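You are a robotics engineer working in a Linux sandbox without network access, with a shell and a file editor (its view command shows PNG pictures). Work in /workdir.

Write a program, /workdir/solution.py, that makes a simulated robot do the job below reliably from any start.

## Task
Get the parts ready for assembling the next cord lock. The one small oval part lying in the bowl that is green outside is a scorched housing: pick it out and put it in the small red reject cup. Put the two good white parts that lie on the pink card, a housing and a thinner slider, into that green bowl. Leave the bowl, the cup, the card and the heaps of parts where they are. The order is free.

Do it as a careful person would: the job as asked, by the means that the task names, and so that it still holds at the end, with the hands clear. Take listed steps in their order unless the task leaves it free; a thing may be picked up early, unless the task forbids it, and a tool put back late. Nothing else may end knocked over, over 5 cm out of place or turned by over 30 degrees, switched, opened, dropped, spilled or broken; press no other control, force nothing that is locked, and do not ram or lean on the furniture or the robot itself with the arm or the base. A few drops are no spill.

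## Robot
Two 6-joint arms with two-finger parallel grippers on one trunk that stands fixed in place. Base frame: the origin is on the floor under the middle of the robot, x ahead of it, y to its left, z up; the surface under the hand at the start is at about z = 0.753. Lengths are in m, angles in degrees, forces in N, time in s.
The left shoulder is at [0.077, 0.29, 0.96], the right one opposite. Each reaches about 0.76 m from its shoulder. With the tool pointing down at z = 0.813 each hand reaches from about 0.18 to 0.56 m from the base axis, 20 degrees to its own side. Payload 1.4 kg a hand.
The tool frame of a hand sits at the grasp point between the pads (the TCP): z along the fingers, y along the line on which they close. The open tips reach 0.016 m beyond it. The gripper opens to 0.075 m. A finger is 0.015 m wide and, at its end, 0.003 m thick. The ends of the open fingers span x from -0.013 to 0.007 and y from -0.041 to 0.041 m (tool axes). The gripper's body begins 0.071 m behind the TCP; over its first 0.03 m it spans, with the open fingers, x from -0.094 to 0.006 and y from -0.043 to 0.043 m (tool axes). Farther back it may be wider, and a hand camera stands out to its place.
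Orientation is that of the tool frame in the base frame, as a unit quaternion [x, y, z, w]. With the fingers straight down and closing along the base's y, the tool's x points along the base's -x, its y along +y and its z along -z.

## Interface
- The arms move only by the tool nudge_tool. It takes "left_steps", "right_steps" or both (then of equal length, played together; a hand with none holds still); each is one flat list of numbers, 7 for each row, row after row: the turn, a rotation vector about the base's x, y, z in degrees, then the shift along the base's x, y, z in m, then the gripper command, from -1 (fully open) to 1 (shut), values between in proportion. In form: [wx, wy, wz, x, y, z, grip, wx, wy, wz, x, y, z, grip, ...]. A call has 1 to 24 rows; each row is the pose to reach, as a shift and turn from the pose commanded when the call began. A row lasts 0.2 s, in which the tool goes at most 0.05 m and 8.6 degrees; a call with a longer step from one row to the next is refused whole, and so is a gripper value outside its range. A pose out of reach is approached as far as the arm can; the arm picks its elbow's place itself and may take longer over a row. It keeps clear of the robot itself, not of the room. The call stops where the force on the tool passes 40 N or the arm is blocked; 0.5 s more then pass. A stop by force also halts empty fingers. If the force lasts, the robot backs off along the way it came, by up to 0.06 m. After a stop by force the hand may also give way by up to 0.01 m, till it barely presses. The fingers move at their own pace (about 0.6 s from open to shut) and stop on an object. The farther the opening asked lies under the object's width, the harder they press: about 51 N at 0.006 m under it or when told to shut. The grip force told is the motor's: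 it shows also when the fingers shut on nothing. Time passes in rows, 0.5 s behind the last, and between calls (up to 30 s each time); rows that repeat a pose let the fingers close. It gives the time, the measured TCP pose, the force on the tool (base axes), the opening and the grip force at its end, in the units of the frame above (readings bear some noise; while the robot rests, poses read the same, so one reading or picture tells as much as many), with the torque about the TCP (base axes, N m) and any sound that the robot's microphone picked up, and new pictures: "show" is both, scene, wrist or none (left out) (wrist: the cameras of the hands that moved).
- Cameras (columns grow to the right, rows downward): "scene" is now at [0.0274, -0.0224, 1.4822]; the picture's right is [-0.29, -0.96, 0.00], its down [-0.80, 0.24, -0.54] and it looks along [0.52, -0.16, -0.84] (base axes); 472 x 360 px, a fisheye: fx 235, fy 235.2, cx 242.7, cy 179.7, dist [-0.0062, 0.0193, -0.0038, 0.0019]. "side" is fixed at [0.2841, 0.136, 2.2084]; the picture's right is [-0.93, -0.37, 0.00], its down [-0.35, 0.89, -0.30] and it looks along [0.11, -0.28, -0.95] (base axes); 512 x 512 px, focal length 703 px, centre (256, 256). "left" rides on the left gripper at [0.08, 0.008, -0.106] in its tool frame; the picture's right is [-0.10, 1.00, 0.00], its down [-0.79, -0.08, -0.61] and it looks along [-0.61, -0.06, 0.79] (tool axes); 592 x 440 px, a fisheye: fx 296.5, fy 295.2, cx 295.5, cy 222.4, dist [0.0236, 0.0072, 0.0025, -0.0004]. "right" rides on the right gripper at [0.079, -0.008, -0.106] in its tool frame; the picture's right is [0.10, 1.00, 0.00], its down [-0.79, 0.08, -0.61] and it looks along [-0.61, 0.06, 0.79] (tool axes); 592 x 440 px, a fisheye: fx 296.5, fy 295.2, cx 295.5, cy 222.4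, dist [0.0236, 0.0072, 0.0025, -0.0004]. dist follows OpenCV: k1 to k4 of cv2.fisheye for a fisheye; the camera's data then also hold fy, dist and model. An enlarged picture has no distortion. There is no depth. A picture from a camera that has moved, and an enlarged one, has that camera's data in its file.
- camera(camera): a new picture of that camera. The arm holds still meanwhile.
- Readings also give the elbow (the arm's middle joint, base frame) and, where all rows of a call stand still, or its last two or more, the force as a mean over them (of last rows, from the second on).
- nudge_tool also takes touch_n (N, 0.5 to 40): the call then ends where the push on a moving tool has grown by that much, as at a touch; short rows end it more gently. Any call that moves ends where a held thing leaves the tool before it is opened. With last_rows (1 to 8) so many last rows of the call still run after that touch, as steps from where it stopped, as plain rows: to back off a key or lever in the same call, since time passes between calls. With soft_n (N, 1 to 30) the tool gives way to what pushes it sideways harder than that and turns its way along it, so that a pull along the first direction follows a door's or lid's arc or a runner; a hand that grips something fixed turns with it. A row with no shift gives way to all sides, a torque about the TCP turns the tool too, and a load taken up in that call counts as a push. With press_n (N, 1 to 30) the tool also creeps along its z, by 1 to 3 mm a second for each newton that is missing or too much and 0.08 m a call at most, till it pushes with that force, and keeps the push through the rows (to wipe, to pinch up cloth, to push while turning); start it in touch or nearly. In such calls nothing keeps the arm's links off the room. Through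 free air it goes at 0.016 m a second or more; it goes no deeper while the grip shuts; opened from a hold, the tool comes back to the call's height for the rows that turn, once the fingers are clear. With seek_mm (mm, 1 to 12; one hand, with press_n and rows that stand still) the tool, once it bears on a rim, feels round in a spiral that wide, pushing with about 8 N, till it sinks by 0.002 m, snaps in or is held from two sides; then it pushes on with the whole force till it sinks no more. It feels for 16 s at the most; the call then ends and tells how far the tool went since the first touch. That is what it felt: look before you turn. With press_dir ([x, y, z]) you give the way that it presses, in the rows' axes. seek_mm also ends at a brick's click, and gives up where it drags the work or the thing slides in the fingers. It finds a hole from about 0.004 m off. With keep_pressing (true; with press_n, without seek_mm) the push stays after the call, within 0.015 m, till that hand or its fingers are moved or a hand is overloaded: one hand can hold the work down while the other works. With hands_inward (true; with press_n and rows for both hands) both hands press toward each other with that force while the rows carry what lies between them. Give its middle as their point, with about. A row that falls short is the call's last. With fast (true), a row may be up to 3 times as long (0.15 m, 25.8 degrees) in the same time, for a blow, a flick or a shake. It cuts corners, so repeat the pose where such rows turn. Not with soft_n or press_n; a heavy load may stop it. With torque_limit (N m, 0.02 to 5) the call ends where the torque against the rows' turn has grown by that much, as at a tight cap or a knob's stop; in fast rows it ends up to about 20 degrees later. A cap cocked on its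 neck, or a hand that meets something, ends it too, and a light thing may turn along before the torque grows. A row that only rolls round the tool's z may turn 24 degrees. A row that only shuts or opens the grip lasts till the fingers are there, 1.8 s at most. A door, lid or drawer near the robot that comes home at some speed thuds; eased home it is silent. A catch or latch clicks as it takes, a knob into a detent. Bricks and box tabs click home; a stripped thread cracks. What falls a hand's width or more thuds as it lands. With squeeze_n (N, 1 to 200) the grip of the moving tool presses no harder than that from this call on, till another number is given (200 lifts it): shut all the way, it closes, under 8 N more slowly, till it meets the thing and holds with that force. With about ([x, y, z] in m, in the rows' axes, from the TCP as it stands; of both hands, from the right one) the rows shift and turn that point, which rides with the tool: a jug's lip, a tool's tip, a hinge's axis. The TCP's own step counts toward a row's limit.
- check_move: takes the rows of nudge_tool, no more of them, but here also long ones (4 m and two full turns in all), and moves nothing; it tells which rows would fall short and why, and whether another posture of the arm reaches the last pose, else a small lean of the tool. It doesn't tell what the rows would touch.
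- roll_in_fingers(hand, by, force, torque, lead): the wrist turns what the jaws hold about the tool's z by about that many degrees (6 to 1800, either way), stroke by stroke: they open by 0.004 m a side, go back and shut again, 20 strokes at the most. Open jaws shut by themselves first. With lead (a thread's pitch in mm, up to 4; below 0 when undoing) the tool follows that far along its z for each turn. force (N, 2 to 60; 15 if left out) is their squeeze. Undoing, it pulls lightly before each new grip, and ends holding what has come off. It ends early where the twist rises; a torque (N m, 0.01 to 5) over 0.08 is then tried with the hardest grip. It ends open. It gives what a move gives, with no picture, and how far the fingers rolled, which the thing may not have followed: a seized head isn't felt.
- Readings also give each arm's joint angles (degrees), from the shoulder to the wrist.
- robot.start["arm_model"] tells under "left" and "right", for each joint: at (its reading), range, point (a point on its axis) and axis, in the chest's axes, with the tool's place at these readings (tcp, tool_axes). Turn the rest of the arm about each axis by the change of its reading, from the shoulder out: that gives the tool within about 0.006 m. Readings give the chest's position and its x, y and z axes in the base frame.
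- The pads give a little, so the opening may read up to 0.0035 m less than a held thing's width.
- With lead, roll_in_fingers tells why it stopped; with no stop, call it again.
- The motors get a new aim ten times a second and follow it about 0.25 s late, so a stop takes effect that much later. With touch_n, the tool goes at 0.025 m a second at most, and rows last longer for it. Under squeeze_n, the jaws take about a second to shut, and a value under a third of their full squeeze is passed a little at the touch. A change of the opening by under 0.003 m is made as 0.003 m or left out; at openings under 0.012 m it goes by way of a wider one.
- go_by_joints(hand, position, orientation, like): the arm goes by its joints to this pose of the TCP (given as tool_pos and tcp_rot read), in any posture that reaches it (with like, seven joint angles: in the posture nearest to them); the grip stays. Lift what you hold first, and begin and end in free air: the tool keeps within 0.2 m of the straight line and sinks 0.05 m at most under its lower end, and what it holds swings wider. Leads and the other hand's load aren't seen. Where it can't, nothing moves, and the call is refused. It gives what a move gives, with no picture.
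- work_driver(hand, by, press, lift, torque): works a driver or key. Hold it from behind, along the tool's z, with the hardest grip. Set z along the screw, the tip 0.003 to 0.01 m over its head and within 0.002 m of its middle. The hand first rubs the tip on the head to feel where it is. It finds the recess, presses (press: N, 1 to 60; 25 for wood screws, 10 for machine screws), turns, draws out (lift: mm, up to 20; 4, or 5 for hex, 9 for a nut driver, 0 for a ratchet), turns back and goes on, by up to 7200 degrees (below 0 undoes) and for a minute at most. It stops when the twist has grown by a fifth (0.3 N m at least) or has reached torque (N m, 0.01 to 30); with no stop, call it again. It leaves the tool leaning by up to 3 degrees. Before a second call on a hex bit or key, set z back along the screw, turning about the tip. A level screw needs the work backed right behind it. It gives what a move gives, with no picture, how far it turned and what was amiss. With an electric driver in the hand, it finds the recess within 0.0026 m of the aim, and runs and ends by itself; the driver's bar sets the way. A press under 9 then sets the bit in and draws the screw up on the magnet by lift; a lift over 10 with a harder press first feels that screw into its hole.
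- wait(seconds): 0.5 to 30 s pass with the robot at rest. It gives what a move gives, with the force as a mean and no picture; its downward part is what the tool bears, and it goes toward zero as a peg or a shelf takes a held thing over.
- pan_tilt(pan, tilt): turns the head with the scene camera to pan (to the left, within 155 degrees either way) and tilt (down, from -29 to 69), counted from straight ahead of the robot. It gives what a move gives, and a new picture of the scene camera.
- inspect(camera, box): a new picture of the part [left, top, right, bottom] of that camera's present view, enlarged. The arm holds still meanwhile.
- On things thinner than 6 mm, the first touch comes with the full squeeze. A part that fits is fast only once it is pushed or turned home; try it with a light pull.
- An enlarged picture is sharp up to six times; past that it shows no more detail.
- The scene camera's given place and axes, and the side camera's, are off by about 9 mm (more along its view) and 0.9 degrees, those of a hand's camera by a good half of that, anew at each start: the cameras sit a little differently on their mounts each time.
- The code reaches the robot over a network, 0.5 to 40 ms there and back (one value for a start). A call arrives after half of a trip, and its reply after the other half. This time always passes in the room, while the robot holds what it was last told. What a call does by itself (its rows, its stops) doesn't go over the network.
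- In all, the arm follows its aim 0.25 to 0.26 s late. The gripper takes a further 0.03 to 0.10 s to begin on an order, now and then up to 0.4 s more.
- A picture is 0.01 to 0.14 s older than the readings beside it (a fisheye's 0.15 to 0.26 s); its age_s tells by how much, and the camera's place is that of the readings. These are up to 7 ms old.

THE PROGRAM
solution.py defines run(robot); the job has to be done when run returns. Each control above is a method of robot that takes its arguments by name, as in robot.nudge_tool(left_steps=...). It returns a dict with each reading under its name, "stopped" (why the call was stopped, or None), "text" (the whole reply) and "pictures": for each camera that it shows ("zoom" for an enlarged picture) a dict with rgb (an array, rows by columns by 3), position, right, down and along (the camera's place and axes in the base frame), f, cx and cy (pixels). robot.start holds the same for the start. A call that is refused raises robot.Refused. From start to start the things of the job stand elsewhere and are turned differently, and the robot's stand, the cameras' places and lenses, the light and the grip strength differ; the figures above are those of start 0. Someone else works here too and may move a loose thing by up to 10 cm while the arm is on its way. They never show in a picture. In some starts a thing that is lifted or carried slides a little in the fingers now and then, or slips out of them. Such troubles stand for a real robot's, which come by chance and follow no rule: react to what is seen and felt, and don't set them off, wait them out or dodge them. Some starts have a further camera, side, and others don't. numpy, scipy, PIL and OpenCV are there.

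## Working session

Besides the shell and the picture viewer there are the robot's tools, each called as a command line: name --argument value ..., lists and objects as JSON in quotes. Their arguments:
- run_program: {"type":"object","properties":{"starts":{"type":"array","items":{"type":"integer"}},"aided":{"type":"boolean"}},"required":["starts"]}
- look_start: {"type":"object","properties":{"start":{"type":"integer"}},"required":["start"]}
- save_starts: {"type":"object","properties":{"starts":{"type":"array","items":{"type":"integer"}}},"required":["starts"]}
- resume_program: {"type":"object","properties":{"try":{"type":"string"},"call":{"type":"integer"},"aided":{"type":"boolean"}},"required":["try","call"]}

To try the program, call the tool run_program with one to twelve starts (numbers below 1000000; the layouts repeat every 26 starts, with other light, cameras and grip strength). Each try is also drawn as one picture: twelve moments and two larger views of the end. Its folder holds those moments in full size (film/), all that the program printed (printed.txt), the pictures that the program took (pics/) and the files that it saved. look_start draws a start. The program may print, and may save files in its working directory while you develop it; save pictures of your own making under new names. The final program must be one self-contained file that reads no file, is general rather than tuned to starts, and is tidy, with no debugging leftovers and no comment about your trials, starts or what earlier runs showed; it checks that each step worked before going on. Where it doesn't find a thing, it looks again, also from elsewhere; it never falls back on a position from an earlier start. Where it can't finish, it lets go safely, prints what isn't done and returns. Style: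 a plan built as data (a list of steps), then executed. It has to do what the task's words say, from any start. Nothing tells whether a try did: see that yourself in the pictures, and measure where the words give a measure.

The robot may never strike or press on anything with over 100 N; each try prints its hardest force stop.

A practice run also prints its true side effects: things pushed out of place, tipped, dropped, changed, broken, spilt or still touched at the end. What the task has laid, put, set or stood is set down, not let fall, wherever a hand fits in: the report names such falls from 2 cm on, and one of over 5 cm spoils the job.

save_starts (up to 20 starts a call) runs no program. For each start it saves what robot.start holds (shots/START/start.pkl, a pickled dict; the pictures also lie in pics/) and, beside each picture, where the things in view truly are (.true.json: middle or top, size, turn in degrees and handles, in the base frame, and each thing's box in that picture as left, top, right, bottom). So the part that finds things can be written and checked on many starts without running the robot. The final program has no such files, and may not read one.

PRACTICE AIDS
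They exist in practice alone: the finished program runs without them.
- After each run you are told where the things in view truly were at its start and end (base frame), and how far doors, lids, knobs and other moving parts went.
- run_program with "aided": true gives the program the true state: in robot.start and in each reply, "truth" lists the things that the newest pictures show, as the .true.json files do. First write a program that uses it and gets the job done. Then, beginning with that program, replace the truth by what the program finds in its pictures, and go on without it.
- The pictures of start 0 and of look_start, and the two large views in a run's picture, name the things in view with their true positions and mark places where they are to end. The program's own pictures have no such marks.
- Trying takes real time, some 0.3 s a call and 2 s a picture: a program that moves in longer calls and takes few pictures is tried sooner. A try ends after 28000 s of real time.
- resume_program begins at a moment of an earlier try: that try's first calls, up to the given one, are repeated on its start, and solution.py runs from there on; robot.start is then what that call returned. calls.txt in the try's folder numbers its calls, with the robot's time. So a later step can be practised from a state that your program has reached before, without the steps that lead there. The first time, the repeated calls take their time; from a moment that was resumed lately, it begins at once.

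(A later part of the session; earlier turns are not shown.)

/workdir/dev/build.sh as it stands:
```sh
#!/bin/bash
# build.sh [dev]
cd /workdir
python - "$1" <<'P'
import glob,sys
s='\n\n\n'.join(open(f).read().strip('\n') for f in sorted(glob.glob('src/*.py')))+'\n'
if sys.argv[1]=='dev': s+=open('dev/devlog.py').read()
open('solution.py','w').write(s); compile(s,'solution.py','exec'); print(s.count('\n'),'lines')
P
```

```bash
cd /workdir && cat src/b_vision.py src/c_parts.py
```

```text
# ---------------------------------------------------------------- pictures

class View:
    """A picture with its camera's place and lens."""

    def __init__(self, picture):
        self.rgb = cv2.GaussianBlur(np.asarray(picture["rgb"], np.float32)[..., :3], (0, 0), 0.6)
        self.position = np.array(picture["position"], float)
        axes = np.array([picture["right"], picture["down"], picture["along"]], float)
        self.axes = Rotation.from_matrix(axes.T).as_matrix()
        self.focal = np.array([picture["f"], picture.get("fy", picture["f"])], float)
        self.centre = np.array([picture["cx"], picture["cy"]], float)
        self.dist = np.array(picture["dist"]) if picture.get("model") == "fisheye" else None
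        self.pivot = self.position
        self.clear = (cv2.blur(self.rgb.max(axis=2), (5, 5)) > 8).astype(np.uint8)
        self.clear = cv2.erode(self.clear, np.ones((5, 5), np.uint8), borderValue=0)
        self.cloth = np.zeros(3)

    def project(self, points):
        local = (np.asarray(points) - self.position) @ self.axes
        flat, depth = local[..., :2], local[..., 2:]
        if self.dist is None:
            return flat / np.maximum(depth, 1e-3) * self.focal + self.centre
        angle = np.arctan2(np.linalg.norm(flat, axis=-1, keepdims=True), depth)
        bent = angle * (1 + np.polyval([*self.dist[::-1], 0], np.minimum(angle, 1.6) ** 2))
        return unit(flat) * bent * self.focal + self.centre

    def corrected(self, error):
        """The view after a tilt (about x and y, round its pivot) and a rise."""
        view, tilt = copy.copy(self), turn([error[0], error[1], 0.0])
        view.pivot = self.pivot + error[2] * UP
        view.position = view.pivot + tilt @ (self.position - self.pivot)
        view.axes = tilt @ self.axes
        return view

    def hide(self, points, margin):
        """Mark what the convex body of these points covers."""
        hull = cv2.convexHull(np.clip(self.project(points), -3000, 3000).astype(np.int32))
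        cv2.fillPoly(self.clear, [hull], 0)
        cv2.polylines(self.clear, [hull], True, 0, 2 * margin)

    def sees(self, pixels):
        return map_coordinates(self.clear, [pixels[..., 1], pixels[..., 0]], order=0) > 0

    def tones(self, rgb):
        """Redness, blueness and brightness as logarithms, counted from the table cloth's."""
        red, green, blue = np.moveaxis(np.log(rgb + 4.0), -1, 0)
        return np.stack([red - green, blue - green, green], axis=-1) - self.cloth

    def tones_at(self, pixels):
        where = [pixels[..., 1], pixels[..., 0]]
        return self.tones(np.stack([map_coordinates(self.rgb[..., i], where, order=1, mode="nearest")
                                    for i in range(3)], axis=-1))

    def balance(self, around):
        """Take the cloth's colour from the purple, darker part of the table round a point."""
        self.cloth = np.zeros(3)
        top = Sheet(self, around, 0.2, TABLE, 0.005)
        tones = top.tones[top.valid]
        if len(tones) > 50:
            tones = tones[tones[:, 2] <= np.percentile(tones[:, 2], 70)]
            self.cloth = np.median(tones[tones[:, 1] >= np.percentile(tones[:, 1], 40)], axis=0)
        return self


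class Sheet:
    """A view redrawn on a square in space, level unless other axes are given for columns and rows."""

    def __init__(self, view, middle, half, level, step, axes=np.eye(3)):
        offsets = np.arange(-half, half + step / 2, step)
        offsets, middle = np.stack(np.meshgrid(offsets, offsets), axis=-1), at_level(middle[:2], level)
        self.step, self.half, self.axes, self.camera = step, half, axes, view.position
        self.grid, self.middle = offsets + middle[:2], axes @ (middle - view.position)
        pixels = np.clip(view.project(middle + offsets @ axes[:2]), -9999, 9999).astype(np.float32)
        self.valid = view.sees(pixels)
        rgb = view.rgb
        if self.valid.any():
            stride = np.median(np.minimum(*(np.linalg.norm(np.gradient(pixels, axis=i), axis=-1)
                                            for i in (0, 1)))[self.valid])
            if stride > 1.5:
                rgb = cv2.GaussianBlur(rgb, (0, 0), 0.35 * float(stride))
        rgb = cv2.remap(rgb, pixels, None, cv2.INTER_LINEAR, borderMode=cv2.BORDER_REPLICATE)
        self.tones = view.tones(rgb).astype(np.float32)

    def flatten(self, points):
        """Where points in space show on this square, counted from its middle."""
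        rays = (points - self.camera) @ self.axes.T
        return rays[..., :2] * self.middle[2] / rays[..., 2:] - self.middle[:2]

    def slopes(self, image, blur):
        """Gradient of an image of this square, per millimetre."""
        smooth = cv2.GaussianBlur(image, (0, 0), max(blur / self.step, 0.5))
        along_y, along_x = np.gradient(smooth, self.step * 1000)
        return np.stack([along_x, along_y], axis=-1) * self.valid[..., None]

    def gather(self, field, offsets, weights):
        """For every cell, the weighted sum of the field's channels at offsets from it."""
        reach = int(np.abs(offsets).max() / self.step) + 2
        cells = offsets / self.step + reach
        corner = np.floor(cells).astype(int)
        kernel = np.zeros((2 * reach + 1, 2 * reach + 1, field.shape[2]), np.float32)
        for shift in ((0, 0), (0, 1), (1, 0), (1, 1)):
            share = np.prod(1 - np.abs(cells - corner - shift), axis=1, keepdims=True)
            np.add.at(kernel, (corner[:, 1] + shift[1], corner[:, 0] + shift[0]), share * weights)
        return sum(cv2.filter2D(np.ascontiguousarray(field[..., i], np.float32), -1,
                                np.ascontiguousarray(kernel[..., i]), borderType=cv2.BORDER_CONSTANT)
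                   for i in range(field.shape[2]))

    def peaks(self, score, least, apart, most):
        """Cells (row, column) of the highest separate peaks."""
        score, found = score.copy(), []
        while len(found) < most and score.max() > least:
            found.append(np.unravel_index(score.argmax(), score.shape))
            score[np.linalg.norm(self.grid - self.grid[found[-1]], axis=-1) < apart] = -1
        return found


def frame(view, points):
    """A square box in the view's picture round the points; None if they lie outside."""
    pixels, size = view.project(points), np.array(view.rgb.shape[1::-1])
    low, high = np.clip(pixels.min(axis=0), 0, size), np.clip(pixels.max(axis=0), 0, size)
    if (high - low).min() < 12:
        return None
    side = np.clip((high - low).max(), size[0] / 6, size[1])
    corner = np.clip((low + high - side) / 2, 0, size - side)
    return [int(value) for value in (*corner, *(corner + side))]


def whiteness(tones):
    """Brightness of the dimmer of red and green: low for the cloth and for both outsides."""
    return tones[..., 2] + np.minimum(tones[..., 0] + 0.1, 0)


def pinkness(tones):
    red, blue, bright = np.moveaxis(tones, -1, 0)
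    return (red > 0.15) & (red < 0.62) & (np.abs(blue) < 0.22) & (bright > 0.3)


# ---------------------------------------------------------------- finding the bowl, cup and card

def vessel_guesses(view, vessel, around, reach):
    """Places where a bright ring of the vessel's size shows at the height of its rim."""
    top = Sheet(view, around, reach + vessel.radius, TABLE + vessel.height, 0.002)
    slopes = top.slopes(whiteness(top.tones), 0.002)
    field = slopes / (np.linalg.norm(slopes, axis=-1, keepdims=True) + 0.03)
    ring = heading(np.linspace(0, 2 * np.pi, 120, endpoint=False))
    score = np.max([top.gather(field, ring * vessel.radius * scale, -ring / len(ring))
                    for scale in (0.86, 0.93, 1.0, 1.07, 1.14)], axis=0)
    return [np.append(top.grid[cell], 0.0) for cell in top.peaks(score, 0.2, vessel.radius / 2, 5)]


def card_guesses(view, around, reach):
    """Places of the card that fit the largest pink patches."""
    top = Sheet(view, around, reach + CARD.length / 2, TABLE + CARD.height, 0.0015)
    pink = (pinkness(top.tones) & top.valid).astype(np.uint8)
    pink = cv2.morphologyEx(pink, cv2.MORPH_OPEN, np.ones((3, 3), np.uint8))
    count, labels = cv2.connectedComponents(cv2.dilate(pink, np.ones((15, 15), np.uint8)))
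    patches = sorted((top.grid[(labels == i) & (pink > 0)] for i in range(1, count)), key=len)
    guesses = []
    for patch in patches[:-3:-1]:
        if len(patch) * top.step ** 2 < 0.15 * CARD.length * CARD.width:
            continue
        middle, size, angle = cv2.minAreaRect((patch * 1000).astype(np.float32))
        size, yaw = np.array(size) / 1000, angle * DEG
        options = [(yaw, size), (yaw + np.pi / 2, size[::-1])]
        for yaw, size in sorted(options, key=lambda option: -option[1][0]):
            slack = (np.array([CARD.length, CARD.width]) - size) / 2
            if slack.min() < -0.016:
                continue
            shifts = [(-s, s) if s > 0.008 else (0.0,) for s in slack]
            guesses += [np.append(np.array(middle) / 1000 + spin((a, b), yaw), yaw)
                        for a in shifts[0] for b in shifts[1]]
    return guesses


def trace_edges(view, thing, place, span):
    """Seek the thing's edge up to span (m) to both sides of its outline.

    Gives which points are in view, which have an edge, its pixels and the inward direction."""
    points, inward = outline(thing, place)
    pixels = view.project(points)
    along = unit(view.project(points + 0.001 * np.cross(UP, inward)) - pixels)
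    across = along[:, ::-1] * [1, -1]
    scale = np.sum((view.project(points + 0.001 * inward) - pixels) * across, axis=1)
    across *= np.sign(scale)[:, None]
    width = np.clip(np.abs(scale) * span * 1000, 2.5, 30)
    steps = np.arange(-np.ceil(width.max()) - 2, np.ceil(width.max()) + 2.25, 0.5)
    probes = pixels[:, None] + steps[:, None] * across[:, None]
    tones = view.tones_at(probes)
    value = np.exp(tones[..., 0] + tones[..., 2] if thing is CARD else whiteness(tones))
    rise = (value[:, 4:] - value[:, :-4]) * (np.abs(steps[2:-2]) <= width[:, None])
    rise *= view.sees(probes)[:, 2:-2]
    if thing is CARD:
        rise *= np.roll(pinkness(tones), -4, axis=1)[:, 2:-2]
    rows, best = np.arange(len(rise)), np.clip(rise.argmax(axis=1), 1, rise.shape[1] - 2)
    before, peak, after = (rise[rows, best + i] for i in (-1, 0, 1))
    offset = steps[2:-2][best] + np.clip((after - before) / (4 * (2 * peak - before - after) + 1e-6), -0.5, 0.5)
    seen = view.sees(pixels)
    return seen, seen & (peak > 0.22), pixels + offset[:, None] * across, across


def fit_landmarks(view, places, doubt, spans, error=(0.0, 0.0, 0.0)):
    """Fit the things' places, and the view's tilt and height, to the edges in the picture.

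    doubt tells how far tilt and height may be off.  Gives the view's error, the places and,
    for each thing, the shares of its outline that lie on an edge and that are in view."""
    things = list(places)
    start = np.concatenate([error] + [places[thing] for thing in things])
    scale = np.concatenate([doubt] + [(0.1, 0.1, 1.0)] * len(things))
    anchor = np.concatenate([np.zeros(3), start[3:]])

    def misses(values):
        moved = view.corrected(values[:3])
        return [np.sum((moved.project(outline(thing, place)[0][found]) - pixels[found]) * across[found], axis=1)
                for thing, place, (_, found, pixels, across) in zip(things, values[3:].reshape(-1, 3), edges)]

    def residuals(values):
        soft = max(0.5, span * 300)
        robust = [np.sign(m) * np.sqrt(np.log1p((m / soft) ** 2)) * soft / 1.2 for m in misses(values)]
        return np.concatenate(robust + [(values - anchor) / scale])

    values = start
    for span in spans:
        moved = view.corrected(values[:3])
        edges = [trace_edges(moved, thing, place, span)
                 for thing, place in zip(things, values[3:].reshape(-1, 3))]
        values = least_squares(residuals, values, x_scale=scale, max_nfev=8, ftol=1e-3).x
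    shares = {thing: (np.sum(np.abs(miss) < 1.2) / len(seen), seen.mean())
              for thing, miss, (seen, *_) in zip(things, misses(values), edges)}
    return values[:3], dict(zip(things, values[3:].reshape(-1, 3))), shares


def outside_colour(view, vessel, place):
    """How strongly the vessel's own colour shows on and just under its rim."""
    points, inward = outline(vessel, place)
    probes = np.stack([view.project(points - inward * out - UP * down)
                       for out, down in ((0.0005, 0), (0.0012, 0.002), (0.001, 0.005), (0, 0.009))], axis=1)
    strength = (view.tones_at(probes)[..., :2] @ np.array(vessel.hue)) * view.sees(probes)
    return np.percentile(strength.max(axis=1), 85)


def find_landmark(view, thing, around, reach, doubt, last=None):
    """The thing's place and the view's error that goes with it, or None."""

    def attempt(guess, spans):
        error, places, shares = fit_landmarks(view, {thing: guess}, doubt, spans)
        on_edge, in_view = shares[thing]
        if on_edge < 0.33 or on_edge < 0.55 * in_view or np.abs(error / doubt).max() > 4:
            return None
        if thing is not CARD and outside_colour(view.corrected(error), thing, places[thing]) < 0.45:
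            return None
        return places[thing], error, on_edge / in_view

    best = None if last is None else attempt(last, (0.008, 0.004, 0.002))
    if best and best[2] > 0.7:
        return best[:2]
    guesses = card_guesses(view, around, reach) if thing is CARD else vessel_guesses(view, thing, around, reach)
    for guess in guesses:
        found = attempt(guess, (0.012, 0.007, 0.004, 0.002))
        if found and (best is None or found[2] > best[2]):
            best = found
        if best and best[2] > 0.7:
            break
    return best and best[:2]


def find_landmarks(view, known, around, doubt):
    """The view's error and the places of those landmarks that it shows."""
    found = {}
    for thing in LANDMARKS:
        last = known.get(thing)
        middle, reach = (around, 0.32) if last is None else (last[:2], 0.14)
        result = find_landmark(view, thing, middle, reach, doubt, last)
        if result:
            found[thing] = result
    if not found:
        return np.zeros(3), {}
    error = np.mean([error for _, error in found.values()], axis=0)
    moved, places = view.corrected(error), {}
    for thing, (place, own_error) in found.items():
        own, middle = view.corrected(own_error), at_level(place[:2], TABLE + thing.height)
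        ray = moved.axes @ own.axes.T @ (middle - own.position)
        places[thing] = np.append((moved.position + ray * (middle[2] - moved.position[2]) / ray[2])[:2], place[2])
    error, places, _ = fit_landmarks(view, places, doubt, (0.005, 0.003, 0.002), error)
    return error, places


# ---------------------------------------------------------------- finding the parts

FACE = 0.005        # height over the ground of the plane in which parts are sought
MATCH = 1.0         # least score of a part, of 2.5 for a perfect one


def edge_field(sheet, blur):
    """Per cell: direction of the edge (as a doubled angle) and slope of the brightness."""
    slopes = np.stack([sheet.slopes(sheet.tones[..., 2], blur), 1.5 * sheet.slopes(sheet.tones[..., 0], 1.3 * blur)])
    x, y = slopes[..., 0], slopes[..., 1]
    window = np.ones((2 * int((0.0004 + blur) / sheet.step) + 1,) * 2, np.uint8)
    strongest = cv2.dilate((x * x + y * y).sum(axis=0), window) + 0.03 ** 2
    return np.stack([(x * x - y * y).sum(axis=0) / strongest, (2 * x * y).sum(axis=0) / strongest,
                     x[0] / np.sqrt(strongest), y[0] / np.sqrt(strongest)], axis=-1)


def slant(view, xy, z):
    """How far a point seems to shift in the plane z for each metre that it lies under it."""
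    return (view.position[:2] - xy[:2]) / (view.position[2] - z)


@cache
def part_edges(part):
    """Points with outward normals: 48 on a part's rim, 12 on each hole and 12 on its cuts."""
    rim, ring = oval(part), circle((0, 0), 1.0, 12)
    points = [rim] + [ring * HOLE_RADIUS + (side * HOLE_OFFSET, part.hole_shift) for side in (-1, 1)]
    normals = [unit(np.roll(rim, -1, axis=0) - np.roll(rim, 1, axis=0))[:, ::-1] * [1, -1], ring, ring]
    for left, right, low, high in part.cuts:
        for y in np.linspace(low, high, 6 // len(part.cuts) + 2)[1:-1]:
            points.append([(left, y), (right, y)])
            normals.append([(-1.0, 0.0), (1.0, 0.0)])
    return np.vstack(points), np.vstack(normals)


def part_pattern(sheet, part, place):
    """Where the edges of a part at (x, y, yaw, level) show on a sheet, and the edge field due there."""
    points, normals = (spin(each, place[2]) for each in part_edges(part))
    points = at_level(points + place[:2], place[3] + part.height - HOLE_DEPTH)
    toward = sheet.camera - points[:48]
    graze = np.arctan2(-np.sum(normals[:48] * toward[:, :2], axis=1), toward[:, 2])
    points[:48, :2] -= part.bevel * (1 - np.cos(graze))[:, None] * normals[:48]
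    points[:48, 2] = place[3] + np.where(graze > 0, part.height - part.bevel, part.bevel) + part.bevel * np.sin(graze)
    offsets = sheet.flatten(points)
    x, y = unit(sheet.flatten(points + at_level(normals[:, ::-1] * [-1e-4, 1e-4], 0.0)) - offsets).T
    weights = np.stack([y * y - x * x, -2 * x * y, y, -x], axis=1)
    weights[:48] *= np.array([1, 1, 0, 0]) / 48
    weights[48:] *= np.array([0, 0, 1, 1]) / 24
    return offsets, weights


def part_guesses(view, around, reach, level, shapes):
    """Where the view looks most like one of the shapes (part, yaw): each part's best place there."""
    top = Sheet(view, around, reach + 0.022, level + FACE, 0.0007)
    field = edge_field(top, 0.0007)
    scores = np.array([top.gather(field, *part_pattern(top, part, (*around[:2], yaw, level))) for part, yaw in shapes])
    best = scores.max(axis=0) * (np.linalg.norm(top.grid - around[:2], axis=-1) < reach)
    guesses = []
    for cell in top.peaks(best, 0.5, 0.012, 2 + int(reach / 0.02)):
        near = np.linalg.norm(top.grid - top.grid[cell], axis=-1) < 0.0045
        local = scores[:, near]
        guesses.append({shapes[i][0]: np.append(top.grid[near][local[i].argmax()], shapes[i][1])
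                        for i in np.argsort(local.max(axis=1))})
    return guesses


def facing_sheet(view, xy, level):
    """The view round a part, on a square that faces the camera."""
    toward = unit(view.position - at_level(xy[:2], level + FACE))
    across = unit(np.cross(view.axes[:, 1], toward))
    return Sheet(view, xy, 0.022, level + FACE, 0.0002, np.array([across, np.cross(toward, across), toward]))


def part_votes(sheet, field, part, place):
    """How well a part's rim (of 1), its two holes and its cuts (of 0.5 each) match there."""
    offsets, weights = part_pattern(sheet, part, place)
    cells = ((offsets + sheet.half) / sheet.step).T[::-1]
    votes = sum(map_coordinates(field[..., i], cells, order=1) * weights[:, i] for i in range(4))
    return np.add.reduceat(votes, (0, 48, 60, 72))


def fit_part(view, part, guess, level):
    """How well a part matches near a guess (x, y, yaw), and its place with the level that its size tells."""
    sheet = facing_sheet(view, guess, level)
    fields = [edge_field(sheet, blur) for blur in (0.0006, 0.00025)]
    moves, toward = np.zeros((4, 4)), sheet.axes[2]
    moves[:2, :2] = 0.0007 * (sheet.axes[:2, :2] - np.outer(sheet.axes[:2, 2], toward[:2] / toward[2]))
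    moves[2, 2], moves[3, [0, 1, 3]] = 5 * DEG, 0.002 * toward

    def misfit(steps, start, field):
        place = start + steps @ moves
        return ((place[3] - level) / 0.015) ** 2 - part_votes(sheet, field, part, place).sum()

    fits = []
    for flip in (0, 1):
        start = np.append(guess + flip * np.append(spin((0, 2 * part.hole_shift), guess[2]), np.pi), level)
        steps = np.zeros(4)
        for field in fields:
            steps = minimize(misfit, steps, (start, field), method="Nelder-Mead",
                             options={"initial_simplex": steps + np.eye(5, 4), "maxfev": 80}).x
        rim, *holes, cuts = part_votes(sheet, fields[-1], part, start + steps @ moves)
        fits.append((min(rim + 2 * min(holes) + cuts, 6 * rim), start + steps @ moves))
    return max(fits, key=lambda fit: fit[0])


def part_tones(view, part, place):
    """How red a part's upper face is, and how much darker and browner its darkest patches are."""
    face = np.vstack([oval(part, 72, inset) for inset in (0.0016, 0.0024, 0.0032)])
    from_hole = np.hypot(np.abs(face[:, 0]) - HOLE_OFFSET, face[:, 1] - part.hole_shift)
    face = spin(face[from_hole > HOLE_RADIUS + 0.0012], place[2]) + place[:2]
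    pixels = view.project(at_level(face, place[3] + part.height))
    seen = view.sees(pixels)
    tones = uniform_filter1d(view.tones_at(pixels[seen] if seen.mean() > 0.3 else pixels), 3, axis=0)
    tones = tones[np.argsort(tones[:, 2])]
    red, blue, bright = tones[:len(tones) // 5].mean(axis=0) - tones[len(tones) // 2:].mean(axis=0)
    return np.median(tones[:, 0]), -bright, red - blue


def laid(view, part, place, level):
    """Where on that level a part lies whose face shows as at this place."""
    return place[:2] + (level - place[3]) * slant(view, place, place[3] + part.height)


def ground(view, places, guess, level):
    """The vessel, if any, in which a guess made for that level lies, and the level that is there."""
    shift = slant(view, guess, level + FACE)
    for vessel in (vessel for vessel in VESSELS if vessel in places):
        if distance(guess[:2] + (TABLE + vessel.height - level - FACE) * shift, places[vessel]) < vessel.radius:
            off = distance(guess[:2] + (TABLE + vessel.floor - level) * shift, places[vessel])
            wall = np.interp(min(off, 0.65 * vessel.radius), *np.transpose(vessel.wall))
            return vessel, TABLE + max(vessel.floor, wall)
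    return None, GROUND


def find_parts(view, places, around, reach, level):
    """The parts that a view shows near a point, best match first."""
    shapes = [(HOUSING, yaw * DEG) for yaw in range(0, 180, 15)] + [(SLIDER, yaw * DEG) for yaw in range(0, 360, 18)]
    spots = []
    for guesses in part_guesses(view, around, reach, level, shapes):
        vessel, floor = ground(view, places, guesses[HOUSING], level)
        moved = np.append((floor - level) * slant(view, guesses[HOUSING], level + FACE), 0.0)
        score, place, part = max(((*fit_part(view, part, guess + moved, floor), part)
                                  for part, guess in guesses.items()), key=lambda fit: fit[0])
        red, darker, browner = part_tones(view, part, place)
        if score < MATCH or not -0.4 < red < 0.2:
            continue
        if vessel is CUP:
            part = SCORCHED if part is HOUSING else REJECT
        elif part is HOUSING and darker > 0.27 and browner > 0.045:
            part = SCORCHED
        spots.append(Spot(part, laid(view, part, place, floor), place[2], floor, vessel, score))
    spots.sort(key=lambda spot: -spot.score)
    return [spot for i, spot in enumerate(spots) if all(distance(spot.xy, other.xy) > 0.013 for other in spots[:i])]


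def track_part(view, spot, reach):
    """The spot of a known part, measured again; None if the view doesn't show it."""
    shapes = [(spot.part, spot.yaw + swing * DEG) for swing in range(-20, 21, 10)]
    fits = [fit_part(view, spot.part, guesses[spot.part], spot.level)
            for guesses in part_guesses(view, spot.xy, reach, spot.level, shapes)]
    score, place = max(fits, key=lambda fit: fit[0], default=(0.0, None))
    if score < MATCH:
        return None
    return replace(spot, xy=laid(view, spot.part, place, spot.level), yaw=place[2], score=score)


def find_apex(view, point, root):
    """The pixel where a dark finger ends against a bright ground, near the point; or None."""
    middle = view.project(point)
    ahead = unit(middle - view.project(root))
    per_metre = view.focal[0] / np.linalg.norm(point - view.position)
    rows, columns = np.indices(view.rgb.shape[:2])
    offsets = (np.stack([columns, rows], axis=-1) - middle) / per_metre
    window, along = np.linalg.norm(offsets, axis=-1) < 0.015, offsets @ ahead
    bright = np.log(cv2.GaussianBlur(view.rgb[..., 1], (0, 0), 1.0) + 4.0)
    low, high = np.percentile(bright[window], (2, 60))
    count, labels = cv2.connectedComponents((window & (bright < (low + 1.5 * high) / 2.5)).astype(np.uint8))
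    if count < 2 or high - low < 0.35:
        return None
    finger = labels == 1 + np.bincount(labels[along < -0.008], minlength=count)[1:].argmax()
    end = finger & (along > along[finger].max() - 0.0005)
    offset = offsets[end].mean(axis=0)
    if np.linalg.norm(offset) > 0.012 or np.ptp(offsets[end] @ (ahead[::-1] * [1, -1])) > 0.005:
        return None
    return middle + offset * per_metre
```

```bash
cd /workdir && dev/build.sh && awk 'length>120' solution.py | wc -l && grep -nE "DEV|truth|open\(|pickle|import" solution.py | head -30 && cp solution.py dev/solution_v3.py && rm -rf src_bak6 && cp -r src src_bak6 && python -m pyflakes solution.py 2>&1 | head; df -h /workdir | tail -1
```

```text
1545 lines
0
8:import copy
9:import re
10:from contextlib import contextmanager
11:from dataclasses import dataclass, replace
12:from functools import cache
13:from itertools import product
15:import cv2
16:import numpy as np
17:from scipy.ndimage import map_coordinates, uniform_filter1d
18:from scipy.optimize import least_squares, minimize
19:from scipy.spatial.transform import Rotation
935:    def open(self, width):
1275:        arm.open(0.032)
1338:                arm.open(grasp.opening)
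1345:        arm.open(grasp.opening)
1354:        arm.open(width + 0.002)
1380:            arm.open(grasp.opening)
1417:        arm.open(stance.opening)
1472:            arm.open(max(arm.opening + 0.006, 0.028))
python3.13: No module named pyflakes
/dev/vda        252G  7.2G   75G   9% /
```

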